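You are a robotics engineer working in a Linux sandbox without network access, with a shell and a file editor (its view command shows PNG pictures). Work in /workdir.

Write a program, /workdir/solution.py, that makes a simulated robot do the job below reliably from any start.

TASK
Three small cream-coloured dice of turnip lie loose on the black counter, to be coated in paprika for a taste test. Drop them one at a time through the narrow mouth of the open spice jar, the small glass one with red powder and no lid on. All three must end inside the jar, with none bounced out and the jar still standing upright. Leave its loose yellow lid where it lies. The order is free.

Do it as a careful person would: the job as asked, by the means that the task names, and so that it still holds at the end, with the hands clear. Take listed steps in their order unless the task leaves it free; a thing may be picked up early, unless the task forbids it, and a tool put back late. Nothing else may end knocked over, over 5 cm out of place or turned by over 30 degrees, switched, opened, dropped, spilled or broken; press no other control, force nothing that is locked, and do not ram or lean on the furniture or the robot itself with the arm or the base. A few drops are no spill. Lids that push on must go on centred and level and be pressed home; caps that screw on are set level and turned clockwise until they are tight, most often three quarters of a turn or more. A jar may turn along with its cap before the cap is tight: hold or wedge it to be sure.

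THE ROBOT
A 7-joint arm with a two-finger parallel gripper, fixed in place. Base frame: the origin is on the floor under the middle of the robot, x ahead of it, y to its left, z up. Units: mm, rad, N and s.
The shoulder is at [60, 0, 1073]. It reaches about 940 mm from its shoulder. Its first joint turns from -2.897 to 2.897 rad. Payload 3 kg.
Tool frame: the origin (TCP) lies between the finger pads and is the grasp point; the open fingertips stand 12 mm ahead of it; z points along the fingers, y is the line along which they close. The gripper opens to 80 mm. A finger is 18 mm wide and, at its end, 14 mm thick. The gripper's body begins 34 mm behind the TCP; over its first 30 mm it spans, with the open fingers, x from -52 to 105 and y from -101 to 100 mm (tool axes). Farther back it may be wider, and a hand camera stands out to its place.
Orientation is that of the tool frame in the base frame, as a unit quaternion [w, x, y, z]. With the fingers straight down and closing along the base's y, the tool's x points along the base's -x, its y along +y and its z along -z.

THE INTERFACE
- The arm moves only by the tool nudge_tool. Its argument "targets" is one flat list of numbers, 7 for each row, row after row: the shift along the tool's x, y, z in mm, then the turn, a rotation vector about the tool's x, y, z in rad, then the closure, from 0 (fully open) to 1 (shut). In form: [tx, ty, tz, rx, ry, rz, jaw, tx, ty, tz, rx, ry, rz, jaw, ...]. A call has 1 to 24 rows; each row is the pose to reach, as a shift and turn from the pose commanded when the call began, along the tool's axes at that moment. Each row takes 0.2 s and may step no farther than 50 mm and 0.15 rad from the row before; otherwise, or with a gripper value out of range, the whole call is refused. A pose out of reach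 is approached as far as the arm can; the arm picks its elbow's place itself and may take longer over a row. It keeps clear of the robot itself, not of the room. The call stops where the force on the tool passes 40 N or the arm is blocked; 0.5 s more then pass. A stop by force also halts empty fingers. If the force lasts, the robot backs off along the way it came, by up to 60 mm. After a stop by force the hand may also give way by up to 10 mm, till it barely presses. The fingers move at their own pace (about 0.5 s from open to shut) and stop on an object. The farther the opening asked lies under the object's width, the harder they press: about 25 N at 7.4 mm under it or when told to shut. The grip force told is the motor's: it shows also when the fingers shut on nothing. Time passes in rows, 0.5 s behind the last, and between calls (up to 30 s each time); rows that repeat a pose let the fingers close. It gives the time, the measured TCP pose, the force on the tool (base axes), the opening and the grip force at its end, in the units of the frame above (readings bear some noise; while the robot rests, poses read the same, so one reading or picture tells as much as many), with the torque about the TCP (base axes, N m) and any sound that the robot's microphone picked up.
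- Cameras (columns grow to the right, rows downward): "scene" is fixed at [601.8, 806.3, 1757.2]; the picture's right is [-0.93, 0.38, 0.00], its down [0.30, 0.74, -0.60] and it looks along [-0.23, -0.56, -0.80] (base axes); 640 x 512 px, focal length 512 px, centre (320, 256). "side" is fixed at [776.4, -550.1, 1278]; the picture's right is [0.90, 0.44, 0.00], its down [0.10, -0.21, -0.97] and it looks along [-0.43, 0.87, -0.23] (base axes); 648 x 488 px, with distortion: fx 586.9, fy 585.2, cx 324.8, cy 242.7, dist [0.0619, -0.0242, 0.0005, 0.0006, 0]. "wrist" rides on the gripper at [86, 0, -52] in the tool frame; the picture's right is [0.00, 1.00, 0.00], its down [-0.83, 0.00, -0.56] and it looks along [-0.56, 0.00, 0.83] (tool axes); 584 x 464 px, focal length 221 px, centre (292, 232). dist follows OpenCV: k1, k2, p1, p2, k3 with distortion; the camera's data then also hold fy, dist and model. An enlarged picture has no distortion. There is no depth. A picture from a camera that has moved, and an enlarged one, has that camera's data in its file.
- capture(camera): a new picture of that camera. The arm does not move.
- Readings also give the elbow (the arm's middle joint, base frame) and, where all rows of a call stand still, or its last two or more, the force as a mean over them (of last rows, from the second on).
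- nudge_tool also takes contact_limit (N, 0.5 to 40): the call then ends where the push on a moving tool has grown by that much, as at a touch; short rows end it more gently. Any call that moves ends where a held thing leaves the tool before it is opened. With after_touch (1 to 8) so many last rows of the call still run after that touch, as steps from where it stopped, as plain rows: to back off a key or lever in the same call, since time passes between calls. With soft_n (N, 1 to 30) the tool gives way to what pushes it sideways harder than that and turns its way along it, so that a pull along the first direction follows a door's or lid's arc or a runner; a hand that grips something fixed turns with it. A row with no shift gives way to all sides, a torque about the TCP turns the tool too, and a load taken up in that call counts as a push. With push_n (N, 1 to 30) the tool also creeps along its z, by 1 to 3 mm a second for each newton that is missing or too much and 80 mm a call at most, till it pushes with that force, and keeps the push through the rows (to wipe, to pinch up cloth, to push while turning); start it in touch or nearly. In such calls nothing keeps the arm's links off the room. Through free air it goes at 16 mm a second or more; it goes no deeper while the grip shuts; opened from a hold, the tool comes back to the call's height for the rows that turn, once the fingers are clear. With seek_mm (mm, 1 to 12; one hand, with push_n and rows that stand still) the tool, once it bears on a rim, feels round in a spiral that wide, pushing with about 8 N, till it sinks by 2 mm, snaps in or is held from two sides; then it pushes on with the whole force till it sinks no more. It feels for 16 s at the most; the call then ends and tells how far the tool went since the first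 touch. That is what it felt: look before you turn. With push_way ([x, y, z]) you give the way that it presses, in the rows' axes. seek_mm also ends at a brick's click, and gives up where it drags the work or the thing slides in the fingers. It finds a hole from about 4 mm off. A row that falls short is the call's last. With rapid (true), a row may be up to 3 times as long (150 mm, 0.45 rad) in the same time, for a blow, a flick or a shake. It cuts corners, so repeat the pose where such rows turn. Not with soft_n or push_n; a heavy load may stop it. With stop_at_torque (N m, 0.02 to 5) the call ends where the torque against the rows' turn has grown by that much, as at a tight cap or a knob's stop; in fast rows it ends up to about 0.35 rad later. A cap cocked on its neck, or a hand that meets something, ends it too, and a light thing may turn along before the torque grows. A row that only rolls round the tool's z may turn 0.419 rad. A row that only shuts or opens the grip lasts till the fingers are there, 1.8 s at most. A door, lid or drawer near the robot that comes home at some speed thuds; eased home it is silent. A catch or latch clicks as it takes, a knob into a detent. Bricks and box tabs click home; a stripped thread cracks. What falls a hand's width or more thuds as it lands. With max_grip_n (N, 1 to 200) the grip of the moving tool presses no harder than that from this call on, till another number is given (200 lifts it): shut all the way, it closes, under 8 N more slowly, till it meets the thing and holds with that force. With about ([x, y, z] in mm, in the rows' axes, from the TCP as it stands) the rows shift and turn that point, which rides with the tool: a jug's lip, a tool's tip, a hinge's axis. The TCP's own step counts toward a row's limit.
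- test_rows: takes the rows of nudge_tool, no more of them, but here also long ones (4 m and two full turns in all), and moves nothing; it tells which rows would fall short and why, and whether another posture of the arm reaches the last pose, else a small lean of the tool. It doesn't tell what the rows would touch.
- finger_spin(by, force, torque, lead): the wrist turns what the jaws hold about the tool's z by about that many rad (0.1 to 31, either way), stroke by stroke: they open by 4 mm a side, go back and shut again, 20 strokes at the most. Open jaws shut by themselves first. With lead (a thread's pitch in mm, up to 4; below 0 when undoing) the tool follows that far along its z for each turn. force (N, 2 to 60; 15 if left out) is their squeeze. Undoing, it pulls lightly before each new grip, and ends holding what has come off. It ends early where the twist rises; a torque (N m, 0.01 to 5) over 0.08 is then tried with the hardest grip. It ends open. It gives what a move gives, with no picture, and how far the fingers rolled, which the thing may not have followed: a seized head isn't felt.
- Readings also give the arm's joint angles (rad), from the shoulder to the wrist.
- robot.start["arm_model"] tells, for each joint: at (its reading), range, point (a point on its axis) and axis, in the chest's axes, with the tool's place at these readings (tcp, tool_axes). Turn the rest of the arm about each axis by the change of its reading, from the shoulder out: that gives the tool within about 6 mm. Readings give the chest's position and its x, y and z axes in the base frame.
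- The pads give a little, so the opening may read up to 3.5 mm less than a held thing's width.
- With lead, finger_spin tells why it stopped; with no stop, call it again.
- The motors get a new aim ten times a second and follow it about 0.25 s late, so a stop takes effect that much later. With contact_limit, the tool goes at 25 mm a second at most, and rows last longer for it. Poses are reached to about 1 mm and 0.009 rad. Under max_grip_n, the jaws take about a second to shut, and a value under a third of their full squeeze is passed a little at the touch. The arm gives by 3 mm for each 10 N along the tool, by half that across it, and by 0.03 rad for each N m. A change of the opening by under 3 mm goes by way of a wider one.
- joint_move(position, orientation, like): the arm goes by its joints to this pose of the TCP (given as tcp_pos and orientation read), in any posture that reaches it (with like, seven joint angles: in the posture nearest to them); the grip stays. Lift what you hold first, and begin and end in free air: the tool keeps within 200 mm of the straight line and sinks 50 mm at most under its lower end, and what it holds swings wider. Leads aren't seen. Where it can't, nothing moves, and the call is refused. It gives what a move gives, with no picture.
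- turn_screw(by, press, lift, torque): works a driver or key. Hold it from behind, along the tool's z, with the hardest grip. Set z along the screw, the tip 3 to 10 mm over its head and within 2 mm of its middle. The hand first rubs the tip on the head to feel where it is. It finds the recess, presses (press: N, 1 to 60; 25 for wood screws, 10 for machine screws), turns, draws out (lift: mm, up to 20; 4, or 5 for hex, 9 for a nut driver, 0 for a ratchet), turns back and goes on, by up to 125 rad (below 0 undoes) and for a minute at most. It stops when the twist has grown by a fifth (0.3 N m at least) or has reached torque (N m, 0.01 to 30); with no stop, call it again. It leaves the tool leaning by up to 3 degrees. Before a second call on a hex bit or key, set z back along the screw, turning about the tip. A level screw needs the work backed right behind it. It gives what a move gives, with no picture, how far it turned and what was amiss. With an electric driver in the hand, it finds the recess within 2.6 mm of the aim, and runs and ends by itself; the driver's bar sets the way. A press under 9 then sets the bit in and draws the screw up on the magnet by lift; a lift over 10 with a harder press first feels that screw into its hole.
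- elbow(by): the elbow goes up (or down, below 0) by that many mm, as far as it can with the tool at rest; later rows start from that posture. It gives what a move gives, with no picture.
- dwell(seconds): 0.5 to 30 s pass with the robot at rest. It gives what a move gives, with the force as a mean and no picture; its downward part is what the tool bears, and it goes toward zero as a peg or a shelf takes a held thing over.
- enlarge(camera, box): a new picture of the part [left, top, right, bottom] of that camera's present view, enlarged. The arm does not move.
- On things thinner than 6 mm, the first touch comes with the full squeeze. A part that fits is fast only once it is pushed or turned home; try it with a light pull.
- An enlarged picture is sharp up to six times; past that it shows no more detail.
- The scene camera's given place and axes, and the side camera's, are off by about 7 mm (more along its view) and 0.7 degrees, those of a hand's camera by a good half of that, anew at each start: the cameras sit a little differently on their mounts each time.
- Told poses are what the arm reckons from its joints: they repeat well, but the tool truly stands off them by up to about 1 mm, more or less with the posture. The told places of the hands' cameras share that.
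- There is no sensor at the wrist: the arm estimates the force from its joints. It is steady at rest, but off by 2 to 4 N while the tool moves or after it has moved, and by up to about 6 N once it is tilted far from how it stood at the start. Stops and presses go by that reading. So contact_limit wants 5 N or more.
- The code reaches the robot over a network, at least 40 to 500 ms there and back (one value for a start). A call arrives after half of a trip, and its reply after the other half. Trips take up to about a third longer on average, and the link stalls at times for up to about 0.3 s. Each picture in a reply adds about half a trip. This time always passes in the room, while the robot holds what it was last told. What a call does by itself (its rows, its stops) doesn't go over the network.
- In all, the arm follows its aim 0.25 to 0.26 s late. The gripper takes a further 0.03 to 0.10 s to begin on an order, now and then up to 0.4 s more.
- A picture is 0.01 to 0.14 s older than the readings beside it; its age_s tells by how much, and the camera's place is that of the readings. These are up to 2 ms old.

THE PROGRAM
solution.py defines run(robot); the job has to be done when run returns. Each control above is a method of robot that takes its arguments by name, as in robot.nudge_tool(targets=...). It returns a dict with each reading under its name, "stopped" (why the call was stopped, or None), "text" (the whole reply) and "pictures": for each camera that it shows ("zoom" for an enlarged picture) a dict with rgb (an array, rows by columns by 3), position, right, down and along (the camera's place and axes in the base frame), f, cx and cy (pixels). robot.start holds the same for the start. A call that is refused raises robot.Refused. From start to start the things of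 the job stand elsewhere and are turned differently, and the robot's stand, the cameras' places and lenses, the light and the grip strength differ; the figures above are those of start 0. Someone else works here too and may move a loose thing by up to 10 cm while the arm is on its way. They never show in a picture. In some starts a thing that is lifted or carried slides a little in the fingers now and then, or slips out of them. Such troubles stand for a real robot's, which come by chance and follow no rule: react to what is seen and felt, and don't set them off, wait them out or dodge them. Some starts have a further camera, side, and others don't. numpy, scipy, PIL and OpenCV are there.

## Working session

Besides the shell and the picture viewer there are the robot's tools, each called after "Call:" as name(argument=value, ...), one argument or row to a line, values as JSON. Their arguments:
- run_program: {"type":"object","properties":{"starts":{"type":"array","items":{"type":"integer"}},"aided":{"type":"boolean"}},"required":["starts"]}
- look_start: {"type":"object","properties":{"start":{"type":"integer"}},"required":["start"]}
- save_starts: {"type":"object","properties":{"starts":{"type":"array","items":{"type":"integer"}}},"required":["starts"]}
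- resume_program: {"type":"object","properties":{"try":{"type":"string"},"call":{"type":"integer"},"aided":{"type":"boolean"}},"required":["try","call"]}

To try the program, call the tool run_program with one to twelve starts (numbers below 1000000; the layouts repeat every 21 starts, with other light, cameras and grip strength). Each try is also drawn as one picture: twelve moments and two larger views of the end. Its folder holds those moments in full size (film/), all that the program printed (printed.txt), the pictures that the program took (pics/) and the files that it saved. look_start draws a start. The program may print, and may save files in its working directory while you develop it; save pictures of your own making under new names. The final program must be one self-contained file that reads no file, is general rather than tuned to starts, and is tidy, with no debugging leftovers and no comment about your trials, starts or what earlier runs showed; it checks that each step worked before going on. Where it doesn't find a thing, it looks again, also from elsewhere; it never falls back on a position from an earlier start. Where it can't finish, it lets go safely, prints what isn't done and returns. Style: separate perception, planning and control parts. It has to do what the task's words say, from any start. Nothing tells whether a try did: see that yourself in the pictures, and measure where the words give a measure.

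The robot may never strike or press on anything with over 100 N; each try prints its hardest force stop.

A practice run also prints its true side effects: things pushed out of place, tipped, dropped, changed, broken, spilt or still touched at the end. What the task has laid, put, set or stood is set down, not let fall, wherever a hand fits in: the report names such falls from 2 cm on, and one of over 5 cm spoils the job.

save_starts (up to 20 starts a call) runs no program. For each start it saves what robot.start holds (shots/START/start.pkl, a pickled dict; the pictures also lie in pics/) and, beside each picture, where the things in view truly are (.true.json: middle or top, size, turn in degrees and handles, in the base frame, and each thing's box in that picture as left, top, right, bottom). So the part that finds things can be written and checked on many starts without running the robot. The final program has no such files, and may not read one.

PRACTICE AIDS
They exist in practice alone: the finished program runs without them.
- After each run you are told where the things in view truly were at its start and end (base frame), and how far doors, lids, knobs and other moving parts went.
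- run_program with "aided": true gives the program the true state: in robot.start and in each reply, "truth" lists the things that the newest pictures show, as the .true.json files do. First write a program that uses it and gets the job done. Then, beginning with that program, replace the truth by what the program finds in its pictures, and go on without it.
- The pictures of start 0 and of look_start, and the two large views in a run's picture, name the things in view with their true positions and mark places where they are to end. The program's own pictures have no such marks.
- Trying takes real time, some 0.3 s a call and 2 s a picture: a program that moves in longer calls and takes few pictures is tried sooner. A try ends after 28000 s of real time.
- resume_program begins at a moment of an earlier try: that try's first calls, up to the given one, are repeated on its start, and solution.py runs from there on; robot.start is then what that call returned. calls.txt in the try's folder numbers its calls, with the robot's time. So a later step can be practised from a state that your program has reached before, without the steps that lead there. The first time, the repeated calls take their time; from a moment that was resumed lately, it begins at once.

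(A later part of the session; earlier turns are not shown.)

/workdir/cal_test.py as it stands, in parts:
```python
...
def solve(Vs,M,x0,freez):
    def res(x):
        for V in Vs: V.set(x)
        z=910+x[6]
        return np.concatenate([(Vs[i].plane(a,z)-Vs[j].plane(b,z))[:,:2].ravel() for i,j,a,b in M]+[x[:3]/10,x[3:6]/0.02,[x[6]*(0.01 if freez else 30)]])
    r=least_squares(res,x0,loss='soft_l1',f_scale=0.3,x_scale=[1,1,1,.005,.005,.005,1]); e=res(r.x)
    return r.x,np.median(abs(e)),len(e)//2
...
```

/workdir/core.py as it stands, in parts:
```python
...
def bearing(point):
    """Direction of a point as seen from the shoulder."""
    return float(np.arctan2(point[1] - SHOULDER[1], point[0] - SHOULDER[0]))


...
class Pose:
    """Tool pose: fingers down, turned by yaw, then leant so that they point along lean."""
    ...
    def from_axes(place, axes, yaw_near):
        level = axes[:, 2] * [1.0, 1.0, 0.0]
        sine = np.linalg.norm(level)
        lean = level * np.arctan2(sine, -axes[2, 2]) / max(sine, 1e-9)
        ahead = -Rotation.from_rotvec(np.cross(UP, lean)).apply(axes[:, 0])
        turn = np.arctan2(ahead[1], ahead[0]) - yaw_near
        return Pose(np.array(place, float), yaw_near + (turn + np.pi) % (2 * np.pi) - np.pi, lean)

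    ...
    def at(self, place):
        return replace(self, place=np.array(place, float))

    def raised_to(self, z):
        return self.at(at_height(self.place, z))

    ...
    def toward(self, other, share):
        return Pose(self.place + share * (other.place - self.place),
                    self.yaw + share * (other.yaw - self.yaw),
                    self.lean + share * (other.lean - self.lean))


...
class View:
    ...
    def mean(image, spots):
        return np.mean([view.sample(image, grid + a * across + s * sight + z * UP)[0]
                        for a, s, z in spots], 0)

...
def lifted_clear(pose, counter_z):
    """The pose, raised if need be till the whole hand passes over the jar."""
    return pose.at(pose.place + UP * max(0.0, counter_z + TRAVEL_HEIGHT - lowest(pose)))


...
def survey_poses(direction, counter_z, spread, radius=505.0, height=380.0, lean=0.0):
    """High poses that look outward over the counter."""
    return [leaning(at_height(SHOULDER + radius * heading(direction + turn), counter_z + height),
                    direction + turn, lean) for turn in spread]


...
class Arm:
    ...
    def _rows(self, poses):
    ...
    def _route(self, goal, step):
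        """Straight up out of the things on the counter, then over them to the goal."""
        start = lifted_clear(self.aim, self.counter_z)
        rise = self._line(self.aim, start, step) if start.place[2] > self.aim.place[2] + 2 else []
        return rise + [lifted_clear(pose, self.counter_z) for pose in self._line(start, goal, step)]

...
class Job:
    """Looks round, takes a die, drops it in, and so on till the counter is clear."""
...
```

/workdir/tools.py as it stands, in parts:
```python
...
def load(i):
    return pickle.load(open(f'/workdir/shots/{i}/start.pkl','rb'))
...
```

View /workdir/runs/013_start46/film.png

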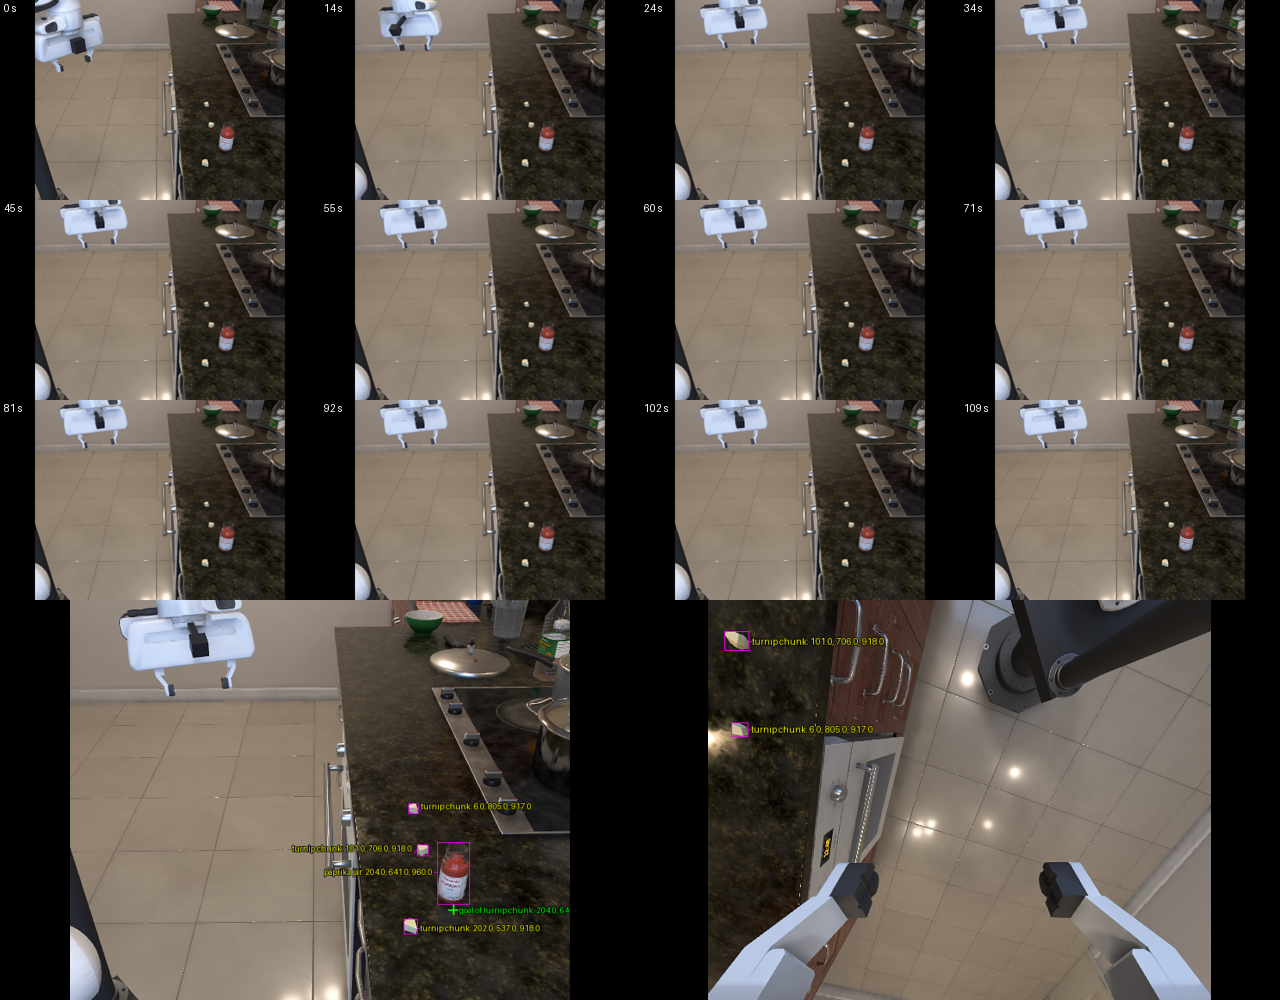

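```bash
cd /workdir; ls shots | tr '\n' ' '; cat > /tmp/st.py <<'E'
import pickle,glob,numpy as np,sys
sys.path.insert(0,'/workdir')
import core
from scipy.spatial.transform import Rotation
for s in sorted(int(x.split('/')[-1]) for x in glob.glob('/workdir/shots/*')):
    d=pickle.load(open(f'/workdir/shots/{s}/start.pkl','rb'))
    if s==0: print(d.keys()); print(d['arm_model'])
    w,x,y,z=d['orientation']
    p=core.Pose.from_axes(d['tcp_pos'],Rotation.from_quat([x,y,z,w]).as_matrix(),core.bearing(d['tcp_pos'])+np.mean(core.ROLL_RANGE))
    k=[k for k in d if 'joint' in k][0]
    print(s,s%21,np.round(d['tcp_pos']),'bear',round(core.bearing(d['tcp_pos']),2),'yaw',round(p.yaw,2),np.round(d[k],2))
E
python3 /tmp/st.py
```

```text
0 1 10 11 12 13 14 15 16 17 18 19 2 20 21 22 23 24 25 26 27 28 29 3 30 31 32 33 34 35 36 37 38 39 4 5 6 7 8 9 dict_keys(['stopped', 'text', 't', 'tcp_pos', 'orientation', 'ft_force', 'wrist_torque', 'gripper_width', 'finger_force', 'joint angles', 'elbow', 'chest position', 'chest axes', 'pictures', 'arm_model'])
{'at': [0.98402, -0.44, 0.06859, 2.01551, 0.02915, 1.56434, 1.04545], 'range': [[-2.86234, 2.86234], [-1.72788, 1.72788], [-2.86234, 2.86234], [0.10472, 3.03687], [-2.86234, 2.86234], [-0.57596, 3.12414], [-3.64774, 2.07694]], 'point': [[60.0, 0.0, 0.0], [60.0, 0.0, 0.0], [-14.5, -112.1, 285.9], [22.0, -47.0, 321.0], [212.6, 286.9, 401.3], [212.6, 286.9, 401.3], [256.8, 363.2, 294.4]], 'axis': [[0.0, 0.0, 1.0], [-0.8327, 0.5537, 0.0], [-0.2359, -0.3547, 0.9047], [-0.8651, 0.5008, -0.0292], [0.5012, 0.8653, -0.0056], [-0.8653, 0.5012, 0.0], [0.0005, 0.0008, -1.0]], 'slides': [False, False, False, False, False, False, False], 'tcp': [256.8, 363.3, 194.4], 'tool_axes': [[-1.0, -0.0004, -0.0005], [-0.0004, 1.0, 0.0008], [0.0005, 0.0008, -1.0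]]}
0 0 [ 257.  363. 1267.] bear 1.07 yaw 0.0 [ 0.98 -0.44  0.07  2.02  0.03  1.56  1.04]
1 1 [ 376.  364. 1285.] bear 0.86 yaw 0.0 [ 0.82 -0.22  0.04  1.76  0.01  1.6   0.85]
2 2 [  59.  372. 1251.] bear 1.57 yaw 0.0 [ 1.11 -0.61  0.32  2.16  0.18  1.57  1.38]
3 3 [  48.  546. 1276.] bear 1.59 yaw 0.0 [ 1.56 -0.02  0.03  1.57  0.    1.59  1.59]
4 4 [ 368.  246. 1252.] bear 0.68 yaw 0.0 [ 0.59 -0.51  0.06  2.11  0.03  1.54  0.64]
5 5 [ 365.  318. 1245.] bear 0.81 yaw 0.0 [ 0.76 -0.37  0.04  2.01  0.01  1.5   0.79]
6 6 [ 465.  292. 1292.] bear 0.62 yaw 0.0 [ 0.58 -0.16  0.04  1.68  0.    1.62  0.62]
7 7 [ 103.  420. 1318.] bear 1.47 yaw 0.0 [ 1.26 -0.38  0.16  1.82  0.06  1.7   1.41]
8 8 [ -88.  553. 1298.] bear 1.83 yaw 0.0 [ 1.95  0.1  -0.13  1.36  0.01  1.68  1.82]
9 9 [ 175.  453. 1267.] bear 1.32 yaw -0.0 [ 1.27 -0.28  0.04  1.87  0.01  1.55  1.31]
10 10 [ -91.  475. 1232.] bear 1.88 yaw 0.0 [ 1.14 -0.25  0.65  1.88  0.15  1.47  1.75]
11 11 [  57.  532. 1318.] bear 1.58 yaw 0.0 [ 1.52 -0.02  0.05  1.46  0.    1.7   1.57]
12 12 [ 174.  429. 1312.] bear 1.31 yaw 0.0 [ 1.26 -0.31  0.04  1.78  0.01  1.67  1.3 ]
13 13 [-158.  379. 1256.] bear 2.09 yaw 0.0 [ 0.84 -0.71  0.85  1.96  0.51  1.68  1.62]
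14 14 [ 150.  366. 1318.] bear 1.33 yaw 0.0 [ 1.18 -0.51  0.1   1.94  0.05  1.71  1.27]
15 15 [-206.  355. 1290.] bear 2.21 yaw 0.0 [ 0.81 -0.74  0.89  1.82  0.57  1.8   1.7 ]
16 16 [ 290.  348. 1286.] bear 0.99 yaw -0.0 [ 0.92 -0.42  0.05  1.95  0.02  1.61  0.97]
17 17 [ 180.  451. 1272.] bear 1.31 yaw 0.0 [ 1.28 -0.28  0.03  1.85  0.01  1.56  1.3 ]
18 18 [ 383.  104. 1309.] bear 0.31 yaw -0.0 [ 0.1  -0.63  0.13  2.05  0.07  1.72  0.22]
19 19 [-161.  377. 1272.] bear 2.1 yaw 0.0 [ 0.83 -0.7   0.85  1.91  0.51  1.72  1.63]
20 20 [ 383.   93. 1322.] bear 0.28 yaw 0.0 [ 0.09 -0.62  0.12  2.    0.07  1.76  0.2 ]
21 0 [ 416.  250. 1295.] bear 0.61 yaw 0.0 [ 0.53 -0.35  0.06  1.87  0.02  1.63  0.59]
22 1 [ -59.  482. 1232.] bear 1.81 yaw 0.0 [ 0.88 -0.31  0.8   1.88  0.22  1.49  1.63]
23 2 [ 368.  318. 1233.] bear 0.8 yaw 0.0 [ 0.74 -0.37  0.05  2.04  0.02  1.46  0.78]
24 3 [ 296.  460. 1256.] bear 1.1 yaw 0.0 [ 1.08 -0.12  0.01  1.74  0.    1.53  1.1 ]
25 4 [-203.  357. 1288.] bear 2.21 yaw 0.0 [ 0.82 -0.73  0.89  1.83  0.56  1.79  1.69]
26 5 [ 105.  545. 1303.] bear 1.49 yaw 0.0 [1.48 0.01 0.   1.46 0.   1.67 1.49]
27 6 [   5.  479. 1251.] bear 1.69 yaw 0.0 [ 0.75 -0.36  0.77  1.86  0.24  1.54  1.48]
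28 7 [  77.  494. 1225.] bear 1.54 yaw 0.0 [ 1.12 -0.23  0.37  1.91  0.08  1.44  1.47]
29 8 [ 445.  328. 1267.] bear 0.71 yaw 0.0 [ 0.67 -0.16  0.03  1.74  0.    1.56  0.7 ]
30 9 [ 260.  312. 1298.] bear 1.0 yaw 0.0 [ 0.86 -0.54  0.1   2.01  0.05  1.67  0.95]
31 10 [  -9.  432. 1230.] bear 1.73 yaw 0.0 [ 0.86 -0.52  0.67  2.05  0.31  1.52  1.44]
32 11 [-193.  362. 1227.] bear 2.18 yaw 0.0 [ 0.96 -0.69  0.87  2.03  0.51  1.6   1.72]
33 12 [  99.  413. 1290.] bear 1.48 yaw 0.0 [ 1.28 -0.42  0.15  1.94  0.06  1.62  1.42]
34 13 [ -36.  493. 1324.] bear 1.76 yaw 0.0 [ 2.26 -0.13 -0.44  1.55 -0.06  1.71  1.81]
35 14 [ -93.  476. 1201.] bear 1.88 yaw 0.0 [ 1.11 -0.26  0.69  1.95  0.17  1.4   1.74]
36 15 [ 328.  268. 1247.] bear 0.79 yaw 0.0 [ 0.71 -0.55  0.05  2.16  0.03  1.53  0.76]
37 16 [  94.  435. 1324.] bear 1.49 yaw 0.0 [ 1.16 -0.33  0.26  1.76  0.09  1.71  1.41]
38 17 [  61.  431. 1225.] bear 1.57 yaw 0.0 [ 1.11 -0.44  0.36  2.09  0.15  1.46  1.43]
39 18 [ 166.  528. 1244.] bear 1.37 yaw 0.0 [ 1.35 -0.06  0.02  1.7   0.    1.5   1.37]
```

```bash
cd /workdir; cat runs/013_start46/pics/000_wrist.json; echo; cat runs/013_start46/pics/041_wrist.json; echo;  cat runs/013_start46/pics/352_wrist.json
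```

```text
{"position": [-249.3, 351.2, 1253.3], "right": [-0.0013, 1.0, -0.0003], "down": [0.8279, 0.0012, 0.5608], "along": [0.5608, 0.0004, -0.8279], "f": 221.3, "cx": 292.0, "cy": 232.0, "age_s": 0.037}
{"position": [-160.1, 452.2, 1282.5], "right": [-0.4256, -0.9049, 0.001], "down": [-0.8504, 0.4003, 0.3415], "along": [-0.3093, 0.1445, -0.94], "f": 221.3, "cx": 292.0, "cy": 232.0, "age_s": 0.043}
{"position": [-160.9, 452.5, 1281.9], "right": [-0.4283, -0.9037, -0.0009], "down": [-0.8487, 0.4019, 0.3438], "along": [-0.3103, 0.148, -0.9391], "f": 221.3, "cx": 292.0, "cy": 232.0, "age_s": 0.041}
```

Call:
save_starts(
  starts=[46],
)

```text
shots/46: start.pkl, pics/000_scene.true.json, pics/000_wrist.true.json, pics/000_side.true.json
```

```bash
cd /workdir; python3 /tmp/st.py | tail -1; cat > /tmp/sol_t.py <<'E'
exec(open('/workdir/core.py').read())
E
cp solution.py /tmp/solution_keep.py
cat core.py > solution.py; cat >> solution.py <<'E'

def run(robot):
    job=Job(robot); arm=job.arm
    print(job.direction, arm.aim)
    for p in survey_poses(job.direction, 910, [0.4,0,-0.4])[:2]:
        route = arm._route(lifted_clear(p, arm.counter_z), 40.0)
        poses = [route[k] for k in np.linspace(0, len(route) - 1, min(len(route), 20)).astype(int)]
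        print(len(poses), robot.test_rows(targets=arm._rows(poses + [p]))["text"])
    p=survey_poses(job.direction, 910, [0.4])[0]
    r=robot.joint_move(position=[float(v) for v in p.place], orientation=[float(v) for v in np.roll(Rotation.from_matrix(p.axes).as_quat(),1)], like=[1.5,-0.2,0,1.8,0,1.6,0.0])
    print(r['text'])
E
```

```text
46 4 [-163.  351. 1201.] bear 2.14 yaw 0.0 [ 0.79 -0.94  0.88  2.14  0.68  1.68  1.5 ]
```

Call:
run_program(
  starts=[46],
  aided=true,
)

```text
start 46: the program crashed; ended at 1 s after 3 calls; force stops 0; side effects: none; picture: runs/015_start46/film.png
truly, at the start (base frame, mm): turnip chunk middle [101.0, 706.0, 918.0], turned 38.0 degrees; paprika jar middle [204.0, 641.0, 960.0], turned 21.0 degrees; turnip chunk middle [6.0, 805.0, 917.0], turned 107.0 degrees; turnip chunk middle [202.0, 537.0, 918.0], turned 106.0 degrees
truly, at the end (base frame, mm): turnip chunk middle [101.0, 706.0, 918.0], turned 38.0 degrees; paprika jar middle [204.0, 641.0, 960.0], turned 21.0 degrees; turnip chunk middle [6.0, 805.0, 917.0], turned 107.0 degrees; turnip chunk middle [202.0, 537.0, 918.0], turned 106.0 degrees
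1.4044642179800766 Pose(place=array([-163.1,  351. , 1200.8]), yaw=np.float64(0.001999999333333946), lean=array([ 0.,  0., -0.]))
19 would fall short: row 12, 14, 15, 16, 17, 18, 19, 20 (row 12: the arm would meet the robot's body; short by 6.0 mm and 0.052 rad; no clear posture reaches the last pose from here; it does with the tool turned by [0.052, -0.262, 0.0] rad about the base axes)
15 would fall short: row 5, 7, 8, 9, 10, 11, 12, 13, 14, 15, 16 (row 5: the arm would meet the robot's body; short by 17.0 mm and 0.07 rad; another posture of the arm reaches the last pose)
Traceback (most recent call last):
  File "solution.py", line 1364, in run
    r=robot.joint_move(position=[float(v) for v in p.place], orientation=[float(v) for v in np.roll(Rotation.from_matrix(p.axes).as_quat(),1)], like=[1.5,-0.2,0,1.8,0,1.6,0.0])
Refused: it found no way there; nothing moved
```

```bash
cd /workdir; cp /tmp/solution_keep.py solution.py; python3 -c "
from PIL import Image
a=Image.open('shots/46/pics/000_scene.png');b=Image.open('shots/46/pics/000_side.png');c=Image.open('shots/46/pics/000_wrist.png')
im=Image.new('RGB',(1290,980));im.paste(a,(0,0));im.paste(b,(640,0));im.paste(c,(0,512));im.paste(Image.open('shots/15/pics/000_scene.png'),(640,490));im.save('pics/a.png')"; cat shots/46/pics/000_scene.json; cat shots/46/pics/000_side.json; python3 -c "
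import pickle;d=pickle.load(open('shots/46/start.pkl','rb'));print(d['text'])"
```

```text
{"position": [516.2, 26.5, 1536.3], "right": [0.7078, 0.7064, 0.0], "down": [0.3748, -0.3755, -0.8477], "along": [-0.5988, 0.6, -0.5306], "f": 703.4, "cx": 320.0, "cy": 256.0, "age_s": 0.048}{"position": [816.1, 562.9, 1293.8], "right": [-0.0475, 0.9989, 0.0], "down": [0.2365, 0.0112, -0.9716], "along": [-0.9705, -0.0461, -0.2368], "f": 581.3, "cx": 324.8, "cy": 242.7, "fy": 579.6, "dist": [0.0619, -0.0242, 0.0005, 0.0006, 0], "model": "radial", "age_s": 0.039}t: 0.0
tcp_pos: [-163.1, 351.0, 1200.8]
orientation: [0.0, -0.001, 1.0, 0.0]
ft_force: [0.0, 0.0, 0.0]
wrist_torque: [0.0, 0.0, 0.0]
gripper_width: 80.0
finger_force: 0.2
joint angles: [0.787, -0.941, 0.885, 2.143, 0.681, 1.682, 1.499]
elbow: [-144.1, -113.9, 1301.9]
chest position: [0.1, -0.1, 1073.1]
chest axes: [[1.0, 0.0004, 0.0], [-0.0004, 1.0, 0.0], [0.0, 0.0, 1.0]]
```

View /workdir/pics/a.png

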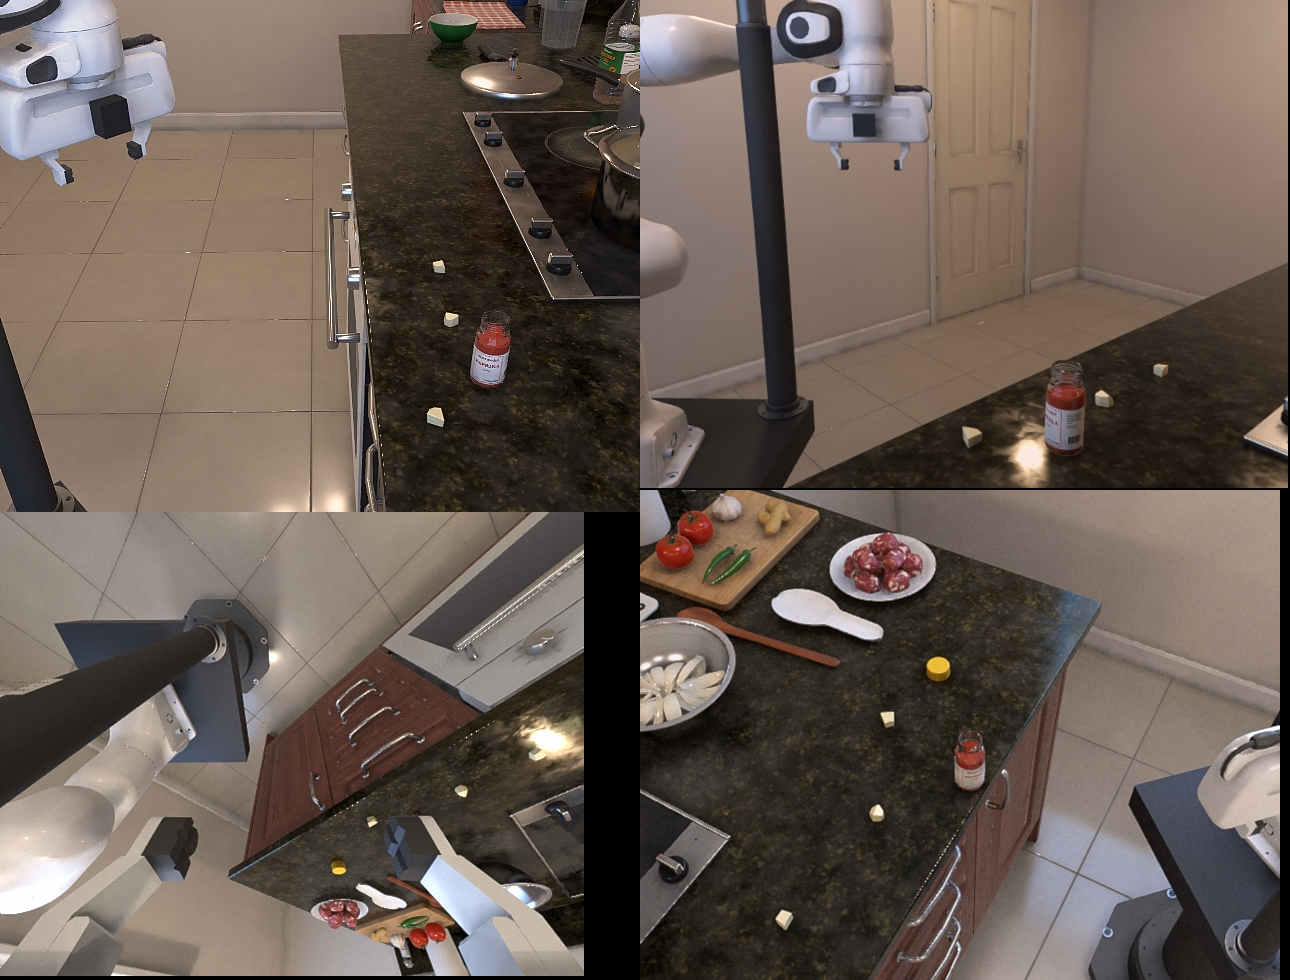

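```bash
cd /workdir; cat > /tmp/m.py <<'E'
import json,numpy as np,cv2,glob,pickle
from PIL import Image
def cam(p):
    j=json.load(open(p)); return np.array(j['position']),np.stack([j['right'],j['down'],j['along']],1),j['f'],np.array([j['cx'],j['cy']])
def tri(obs):
    A=np.zeros((3,3));b=np.zeros(3)
    for (o,R,f,c),px in obs:
        d=R@np.r_[(np.array(px)-c)/f,1];d/=np.linalg.norm(d);P=np.eye(3)-np.outer(d,d);A+=P;b+=P@o
    return np.linalg.solve(A,b)
P='shots/46/pics/000_%s.json'
print(tri([(cam(P%'side'),(142,408)),(cam(P%'wrist'),(205,128))]))
ims=[]
for s in [0,8,13,19,25,32,34,22,35,10,3,26]:
    im=Image.open(f'shots/{s}/pics/000_wrist.png').resize((400,318)); a=np.array(im); cv2.putText(a,str(s),(5,20),0,0.7,(255,255,0),2); ims.append(a)
Image.fromarray(np.vstack([np.hstack(ims[i:i+4]) for i in (0,4,8)])).save('pics/a.png')
for s in [0,8,13,15,19,25,32,34,22,35,10,3,26,46]:
    d=pickle.load(open(f'shots/{s}/start.pkl','rb')); print(s,d['elbow'],d['tcp_pos'],list(d['pictures']),d['pictures']['scene']['position'])
E
python3 /tmp/m.py
```

```text
[-166.89583966  164.73869169  726.84204005]
0 [22.0, -47.1, 1394.0] [256.7, 363.3, 1267.4] ['scene', 'wrist', 'side'] [ 601.8  806.3 1757.2]
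8 [29.0, 108.0, 1379.8] [-87.5, 552.8, 1297.8] ['scene', 'wrist', 'side'] [ 822.6  457.7 2013.2]
13 [-95.0, -81.0, 1349.1] [-158.4, 378.7, 1255.7] ['scene', 'wrist', 'side'] [ 866.   701.2 1681. ]
15 [-106.0, -81.9, 1342.0] [-206.5, 354.9, 1290.5] ['scene', 'wrist', 'side'] [-419.4  708.5 1785.1]
19 [-95.1, -77.2, 1349.9] [-161.3, 377.3, 1271.6] ['scene', 'wrist', 'side'] [ 561.7  135.2 1684.2]
25 [-105.0, -81.9, 1342.9] [-203.4, 356.7, 1288.4] ['scene', 'wrist', 'side'] [ 412.3  201.4 1774.8]
32 [-82.9, -96.0, 1350.2] [-193.0, 362.2, 1227.4] ['scene', 'wrist', 'side'] [ 522.6  655.4 1726.3]
34 [66.8, 46.9, 1396.0] [-36.1, 492.6, 1323.6] ['scene', 'wrist', 'side'] [ 490.6   20.8 1845. ]
22 [-11.2, 6.1, 1392.0] [-58.8, 481.7, 1232.1] ['scene', 'wrist', 'side'] [ 589.7   81.4 1559.6]
35 [3.9, 6.1, 1395.0] [-93.2, 476.1, 1201.1] ['scene', 'wrist', 'side'] [ 425.5   69.1 1684.6]
10 [8.0, 6.9, 1395.1] [-90.9, 474.7, 1231.6] ['scene', 'wrist', 'side'] [ 686.7  365.1 1619.7]
3 [58.0, 76.0, 1391.0] [48.1, 546.1, 1275.6] ['scene', 'wrist', 'side'] [ 724.2  538.9 1613. ]
26 [67.0, 84.0, 1388.0] [105.4, 544.8, 1302.8] ['scene', 'wrist', 'side'] [ 479.4  -11.6 1732.3]
46 [-144.1, -113.9, 1301.9] [-163.1, 351.0, 1200.8] ['scene', 'wrist', 'side'] [ 516.2   26.5 1536.3]
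```

View /workdir/pics/a.png

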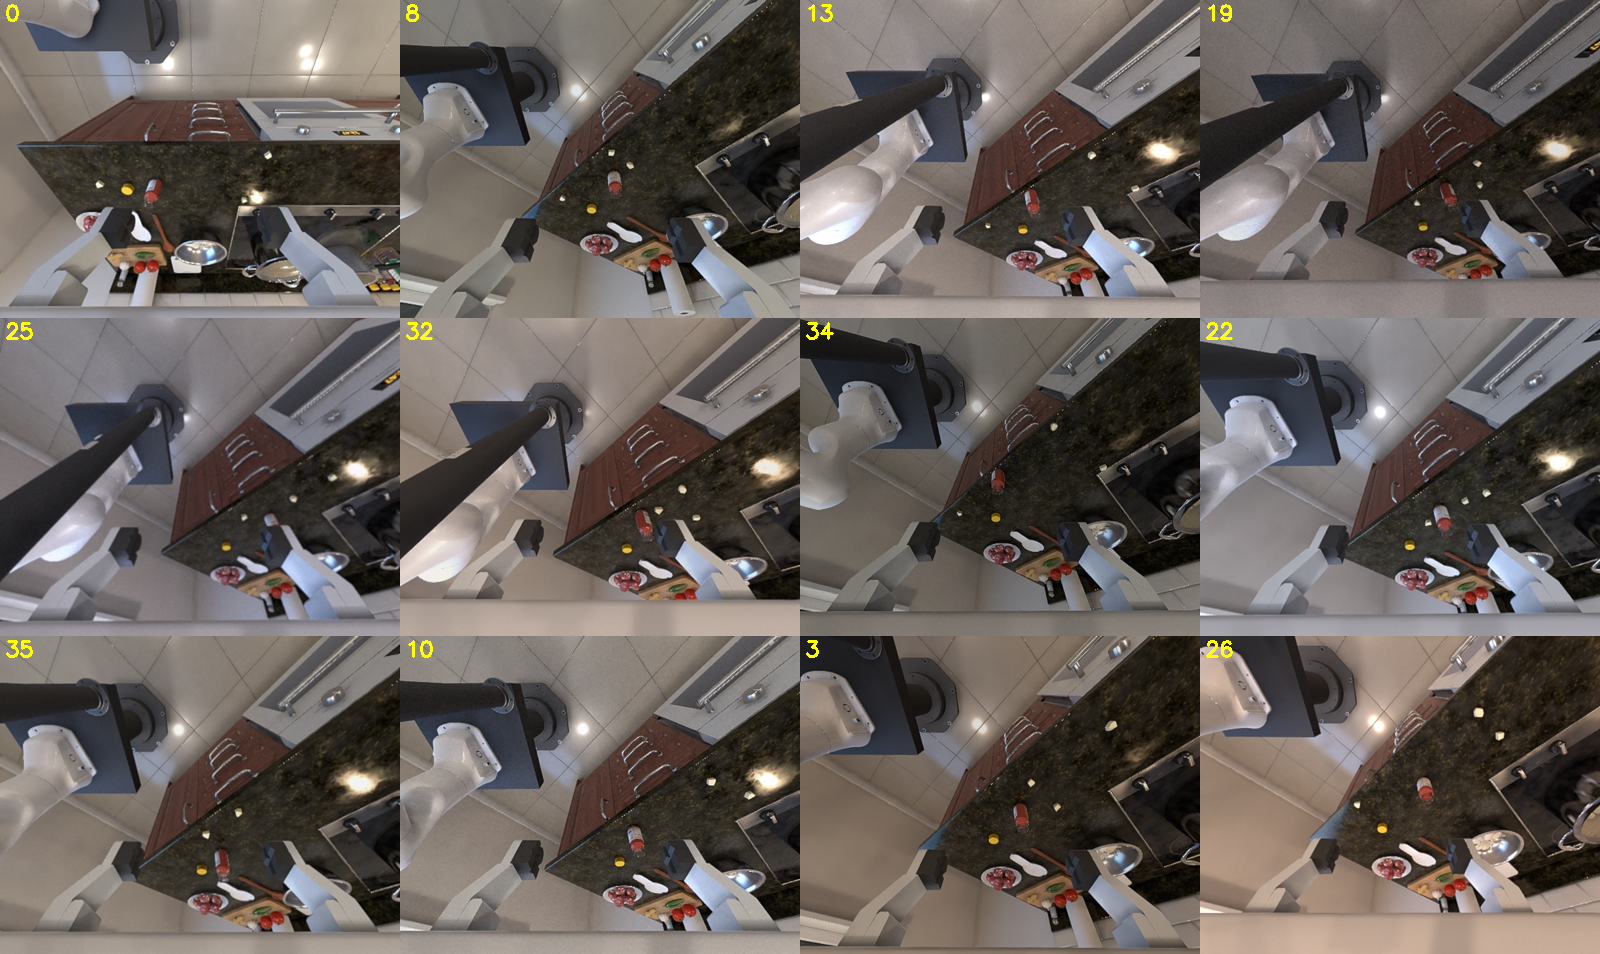

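```bash
cd /workdir; cat > /tmp/m2.py <<'E'
exec(open('/tmp/m.py').read().split("P='shots")[0])
P='shots/%d/pics/000_wrist.json'
k=584/400
obs=[(cam(P%8),((489-400)*k,57*k)),(cam(P%13),((940-800)*k,86*k)),(cam(P%25),(150*k,(417-318)*k)),(cam(P%34),((905-800)*k,(355-318)*k)),(cam(P%22),((1295-1200)*k,(366-318)*k)),(cam(P%35),(95*k,(697-636)*k))]
print(tri(obs))
for s in [8,13,15,19,25,32,34,22,35,10,46]:
    d=pickle.load(open(f'shots/{s}/start.pkl','rb')); p=np.array(d['arm_model']['point']); print(s,p[3],p[4],p[6])
ims=[]
for s in [13,15,19,25,32,10]:
    im=Image.open(f'shots/{s}/pics/000_side.png').resize((520,392)); a=np.array(im); cv2.putText(a,str(s),(5,20),0,0.7,(255,255,0),2); ims.append(a)
Image.fromarray(np.vstack([np.hstack(ims[i:i+3]) for i in (0,3)])).save('pics/a.png')
E
python3 /tmp/m2.py
```

```text
[-165.18179496  182.4977693   752.26205692]
8 [ 28.6 107.5 306.8] [-65.2 467.9 431.8] [-87.2 553.1 324.8]
13 [-95.5 -80.6 275.7] [-154.   290.7  389.7] [-158.1  378.7  282.8]
15 [-105.7  -82.   269.2] [-194.5  267.6  424.5] [-206.   354.8  317.5]
19 [-95.1 -76.8 277. ] [-156.2  289.3  405.5] [-161.2  377.3  298.6]
25 [-105.1  -82.   269.6] [-192.4  269.2  422.2] [-203.2  356.7  315.3]
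32 [-83.3 -96.1 277.3] [-179.7  275.3  361.5] [-192.9  362.3  254.5]
34 [ 67.1  47.2 323.1] [-15.2 407.1 457.1] [-35.8 492.6 350.2]
22 [-11.5   6.3 318.6] [-53.3 393.9 366.2] [-58.7 481.7 259.2]
35 [  4.5   5.8 321.8] [-77.7 389.6 334.9] [-93.  476.3 228. ]
10 [  8.4   6.6 322.4] [-74.8 388.1 365.4] [-90.8 474.7 258.5]
46 [-143.6 -113.9  228.5] [-168.9  263.4  334.8] [-162.7  351.1  227.8]
```

View /workdir/pics/a.png

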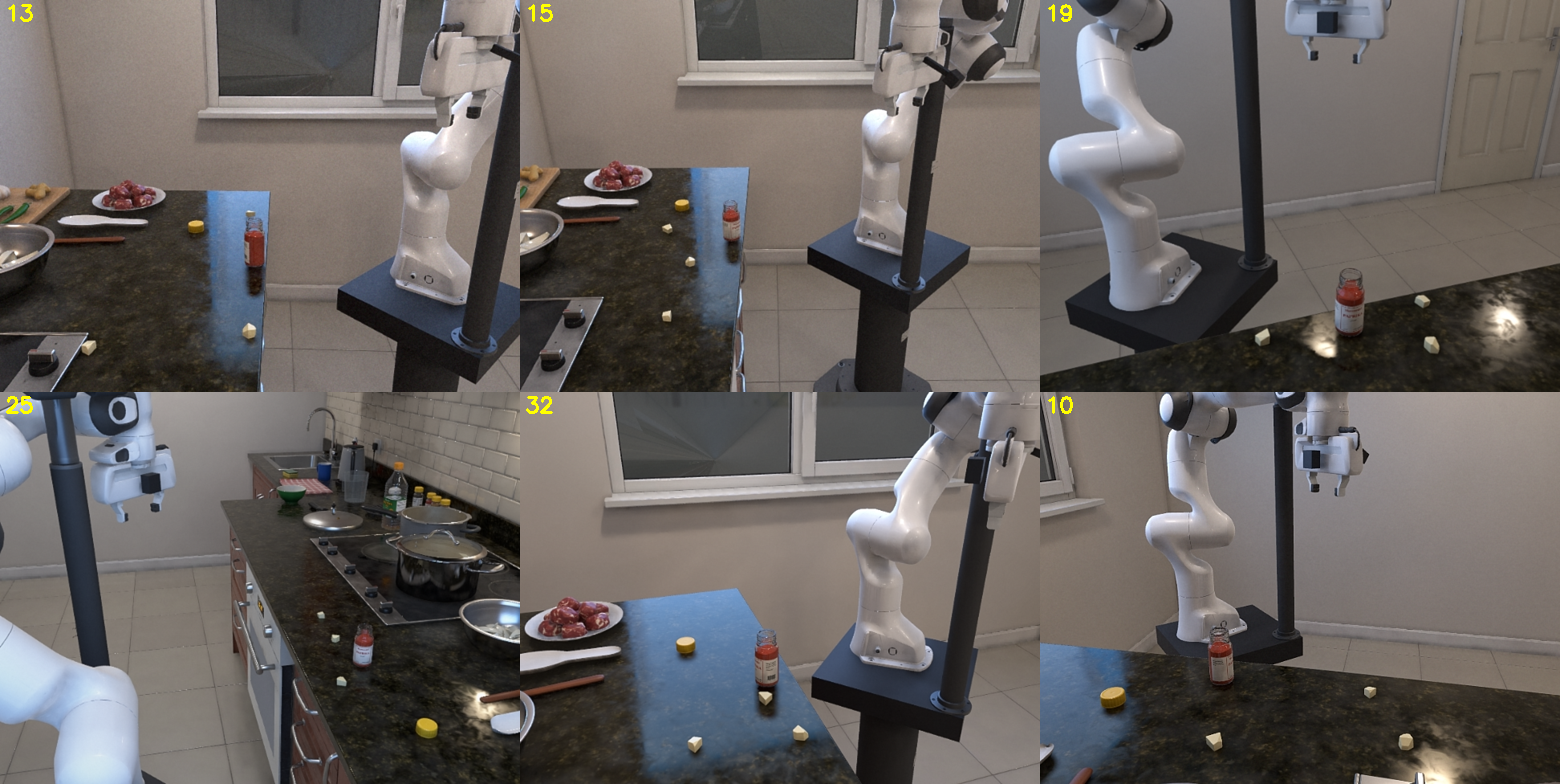

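```bash
cd /workdir; cat > /tmp/m3.py <<'E'
exec(open('/tmp/m.py').read().split("P='shots")[0])
P='shots/%d/pics/000_side.json'
k=648/520
obs=[(cam(P%25),(65*k,73*k)),(cam(P%46),(115,24)),(cam(P%10),(243*k,14*k))]
print(tri(obs),tri(obs[:2]),tri(obs[1:]))
obs=[(cam(P%13),(474*k,340*k)),(cam(P%46),(142,408)),(cam(P%10),(248*k,243*k)),(cam(P%19),(216*k,263*k)),(cam(P%32),(430*k,308*k))]
print(tri(obs))
# which pictures show the mast high up
for z in (1500,1700):
  for s in list(range(40)):
    for c in ('scene','side'):
        try: o,R,f,cc=cam(f'shots/{s}/pics/000_{c}.json')
        except: continue
        l=(np.array([-130,170,z])-o)@R
        u=f*l[:2]/l[2]+cc
        if l[2]>0 and 0<u[0]<640 and 0<u[1]<480: print(z,s,c,u.round())
E
python3 /tmp/m3.py
```

```text
[-168.96829433  169.79659768 1416.89751431] [-176.71993527  171.8274493  1417.23229514] [-158.74534156  178.64773048 1414.58236898]
[-169.61717046  169.12519075  732.98784446]
1500 4 side [251.   5.]
1500 16 side [435.  87.]
1500 23 side [526.  17.]
1500 25 side [93. 31.]
1500 27 scene [74. 12.]
1500 29 scene [587. 165.]
```

```bash
cd /workdir; python3 -c "
from PIL import Image
im=Image.new('RGB',(1290,1000))
for i,p in enumerate(['16/pics/000_side','25/pics/000_side','29/pics/000_scene','27/pics/000_scene']): im.paste(Image.open('shots/%s.png'%p),(645*(i%2),490*(i//2)))
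im.save('pics/a.png')"
```

```text
(no output)
```

View /workdir/pics/a.png

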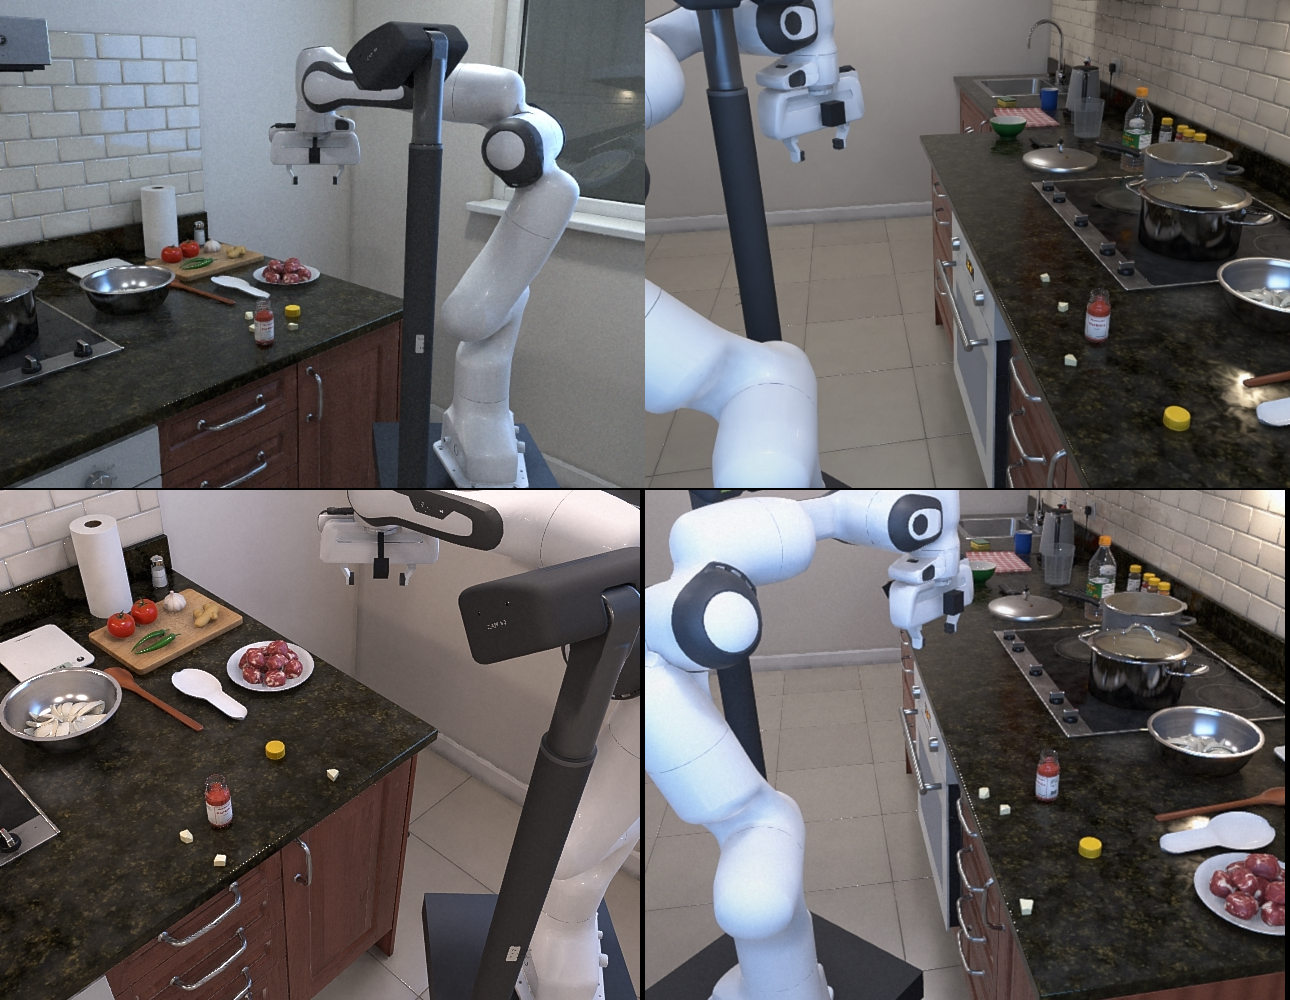

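```bash
cd /workdir; cat core.py > solution.py; cat >> solution.py <<'E'

def run(robot):
    job=Job(robot); arm=job.arm
    def test(name,*goals):
        poses=[];a=arm.aim
        for g in goals:
            poses+= [a.toward(g,s) for s in np.linspace(0,1,20//len(goals)+1)[1:]]; a=g
        t=robot.test_rows(targets=arm._rows(poses))["text"]
        print(name, t[:28], t[t.find('('):][:75] if '(' in t else '')
    a=arm.aim
    for z in (a.place[2],1200,1150,1100,1060):
        g=a.at([150,480,z]); test(f'straight z{z}',g)
        test(f'  down first z{z}',a.raised_to(z),g)
    test('out',a.at(a.place+[0,200,0]),a.at([150,550,a.place[2]]))
E
```

```text
(no output)
```

Call:
run_program(
  starts=[46,25,32,15],
  aided=true,
)

```text
start 46: the program ran to its end; ended at 2 s after 11 calls; force stops 0; side effects: none; picture: runs/016_start46/film.png
truly, at the start (base frame, mm): turnip chunk middle [101.0, 706.0, 918.0], turned 38.0 degrees; paprika jar middle [204.0, 641.0, 960.0], turned 21.0 degrees; turnip chunk middle [6.0, 805.0, 917.0], turned 107.0 degrees; turnip chunk middle [202.0, 537.0, 918.0], turned 106.0 degrees
truly, at the end (base frame, mm): turnip chunk middle [101.0, 706.0, 918.0], turned 38.0 degrees; paprika jar middle [204.0, 641.0, 960.0], turned 21.0 degrees; turnip chunk middle [6.0, 805.0, 917.0], turned 107.0 degrees; turnip chunk middle [202.0, 537.0, 918.0], turned 106.0 degrees
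straight z1200.8 would fall short: row 6, 10, (row 6: the arm would meet the robot's body; short by 6.0 mm and 0.0 rad; a
  down first z1200.8 would fall short: row 13, 15 (row 13: the arm would meet the robot's body; short by 11.0 mm and 0.0 rad;
straight z1200 would fall short: row 6, 10, (row 6: the arm would meet the robot's body; short by 6.0 mm and 0.0 rad; a
  down first z1200 would fall short: row 13, 16 (row 13: the arm would meet the robot's body; short by 11.0 mm and 0.0 rad;
straight z1150 would fall short: row 7, 11, (row 7: the arm would meet the robot's body; short by 17.0 mm and 0.0 rad; 
  down first z1150 would fall short: row 14, 16 (row 14: the arm would meet the robot's body; short by 34.0 mm and 0.0 rad;
straight z1100 would fall short: row 7, 12, (row 7: the arm would meet the robot's body; short by 17.0 mm and 0.0 rad; 
  down first z1100 would fall short: row 14, 15 (row 14: the arm would meet the robot's body; short by 34.0 mm and 0.0 rad;
straight z1060 would fall short: row 7, 9,  (row 7: the arm would meet the robot's body; short by 9.0 mm and 0.0 rad; a
  down first z1060 would fall short: row 14, 15 (row 14: the arm would meet the robot's body; short by 34.0 mm and 0.0 rad;
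out would fall short: row 10, 11 (row 10: the arm would meet the robot's body; short by 20.0 mm and 0.0 rad;

start 25: the program ran to its end; ended at 2 s after 11 calls; force stops 0; side effects: none; picture: runs/016_start25/film.png
truly, at the start (base frame, mm): turnip chunk middle [101.0, 706.0, 918.0], turned 38.0 degrees; paprika jar middle [204.0, 641.0, 960.0], turned 21.0 degrees; turnip chunk middle [6.0, 805.0, 917.0], turned 107.0 degrees; turnip chunk middle [202.0, 537.0, 918.0], turned 106.0 degrees
truly, at the end (base frame, mm): turnip chunk middle [101.0, 706.0, 918.0], turned 38.0 degrees; paprika jar middle [204.0, 641.0, 960.0], turned 21.0 degrees; turnip chunk middle [6.0, 805.0, 917.0], turned 107.0 degrees; turnip chunk middle [202.0, 537.0, 918.0], turned 106.0 degrees
straight z1288.4 would fall short: row 8, 9,  (row 8: the arm would meet the robot's body; short by 15.0 mm and 0.0 rad; 
  down first z1288.4 would fall short: row 14, 15 (row 14: the arm would meet the robot's body; short by 23.0 mm and 0.0 rad;
straight z1200 would fall short: row 10, 11 (row 10: the arm would meet the robot's body; short by 18.0 mm and 0.0 rad;
  down first z1200 would fall short: row 14, 16 (row 14: the arm would meet the robot's body; short by 12.0 mm and 0.0 rad;
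straight z1150 would fall short: row 11, 12 (row 11: the arm would meet the robot's body; short by 14.0 mm and 0.0 rad;
  down first z1150 would fall short: row 14, 17 (row 14: the arm would meet the robot's body; short by 25.0 mm and 0.0 rad;
straight z1100 would fall short: row 12, 13 (row 12: the arm would meet the robot's body; short by 9.0 mm and 0.0 rad; 
  down first z1100 would fall short: row 14, 15 (row 14: the arm would meet the robot's body; short by 12.0 mm and 0.0 rad;
straight z1060 would fall short: row 13, 14 (row 13: the arm would meet the robot's body; short by 8.0 mm and 0.0 rad; 
  down first z1060 would fall short: row 14, 15 (row 14: the arm would meet the robot's body; short by 12.0 mm and 0.0 rad;
out would fall short: row 7, 8,  (row 7: the arm would meet the robot's body; short by 6.0 mm and 0.0 rad; a

start 32: the program ran to its end; ended at 2 s after 11 calls; force stops 0; side effects: none; picture: runs/016_start32/film.png
truly, at the start (base frame, mm): turnip chunk middle [15.0, 619.0, 918.0], turned 161.0 degrees; paprika jar middle [132.0, 511.0, 960.0], turned 138.0 degrees; turnip chunk middle [145.0, 709.0, 917.0], turned -120.0 degrees; turnip chunk middle [104.0, 563.0, 918.0], turned -123.0 degrees
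truly, at the end (base frame, mm): turnip chunk middle [15.0, 619.0, 918.0], turned 161.0 degrees; paprika jar middle [132.0, 511.0, 960.0], turned 138.0 degrees; turnip chunk middle [145.0, 709.0, 917.0], turned -120.0 degrees; turnip chunk middle [104.0, 563.0, 918.0], turned -123.0 degrees
straight z1227.4 would fall short: row 10, 11 (row 10: the arm would meet the robot's body; short by 8.0 mm and 0.0 rad; 
  down first z1227.4 would fall short: row 14, 15 (row 14: the arm would meet the robot's body; short by 11.0 mm and 0.0 rad;
straight z1200 would fall short: row 11, 12 (row 11: the arm would meet the robot's body; short by 16.0 mm and 0.0 rad;
  down first z1200 would fall short: row 14, 16 (row 14: the arm would meet the robot's body; short by 24.0 mm and 0.0 rad;
straight z1150 would fall short: row 12, 13 (row 12: the arm would meet the robot's body; short by 15.0 mm and 0.0 rad;
  down first z1150 would fall short: row 14, 17 (row 14: the arm would meet the robot's body; short by 23.0 mm and 0.0 rad;
straight z1100 would fall short: row 13, 14 (row 13: the arm would meet the robot's body; short by 16.0 mm and 0.0 rad;
  down first z1100 would fall short: row 14, 15 (row 14: the arm would meet the robot's body; short by 24.0 mm and 0.0 rad;
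straight z1060 would fall short: row 14, 15 (row 14: the arm would meet the robot's body; short by 19.0 mm and 0.0 rad;
  down first z1060 would fall short: row 14, 15 (row 14: the arm would meet the robot's body; short by 23.0 mm and 0.0 rad;
out would fall short: row 9, 10, (row 9: the arm would meet the robot's body; short by 19.0 mm and 0.0 rad;

start 15: the program ran to its end; ended at 2 s after 11 calls; force stops 0; side effects: none; picture: runs/016_start15/film.png
truly, at the start (base frame, mm): turnip chunk middle [126.0, 677.0, 918.0], turned -21.0 degrees; paprika jar middle [147.0, 530.0, 960.0], turned -83.0 degrees; turnip chunk middle [2.0, 827.0, 917.0], turned -71.0 degrees; turnip chunk middle [292.0, 624.0, 918.0], turned 155.0 degrees
truly, at the end (base frame, mm): turnip chunk middle [126.0, 677.0, 918.0], turned -21.0 degrees; paprika jar middle [147.0, 530.0, 960.0], turned -83.0 degrees; turnip chunk middle [2.0, 827.0, 917.0], turned -71.0 degrees; turnip chunk middle [292.0, 624.0, 918.0], turned 155.0 degrees
straight z1290.5 would fall short: row 8, 9,  (row 8: the arm would meet the robot's body; short by 19.0 mm and 0.0 rad; 
  down first z1290.5 would fall short: row 14, 15 (row 14: the arm would meet the robot's body; short by 19.0 mm and 0.0 rad;
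straight z1200 would fall short: row 10, 11 (row 10: the arm would meet the robot's body; short by 18.0 mm and 0.0 rad;
  down first z1200 would fall short: row 14, 16 (row 14: the arm would meet the robot's body; short by 9.0 mm and 0.0 rad; 
straight z1150 would fall short: row 11, 12 (row 11: the arm would meet the robot's body; short by 14.0 mm and 0.0 rad;
  down first z1150 would fall short: row 14, 17 (row 14: the arm would meet the robot's body; short by 19.0 mm and 0.0 rad;
straight z1100 would fall short: row 12, 13 (row 12: the arm would meet the robot's body; short by 8.0 mm and 0.0 rad; 
  down first z1100 would fall short: row 14, 15 (row 14: the arm would meet the robot's body; short by 9.0 mm and 0.0 rad; 
straight z1060 would fall short: row 13, 14 (row 13: the arm would meet the robot's body; short by 6.0 mm and 0.0 rad; 
  down first z1060 would fall short: row 14, 15 (row 14: the arm would meet the robot's body; short by 9.0 mm and 0.0 rad; 
out would fall short: row 7, 8,  (row 7: the arm would meet the robot's body; short by 5.0 mm and 0.0 rad; a
```

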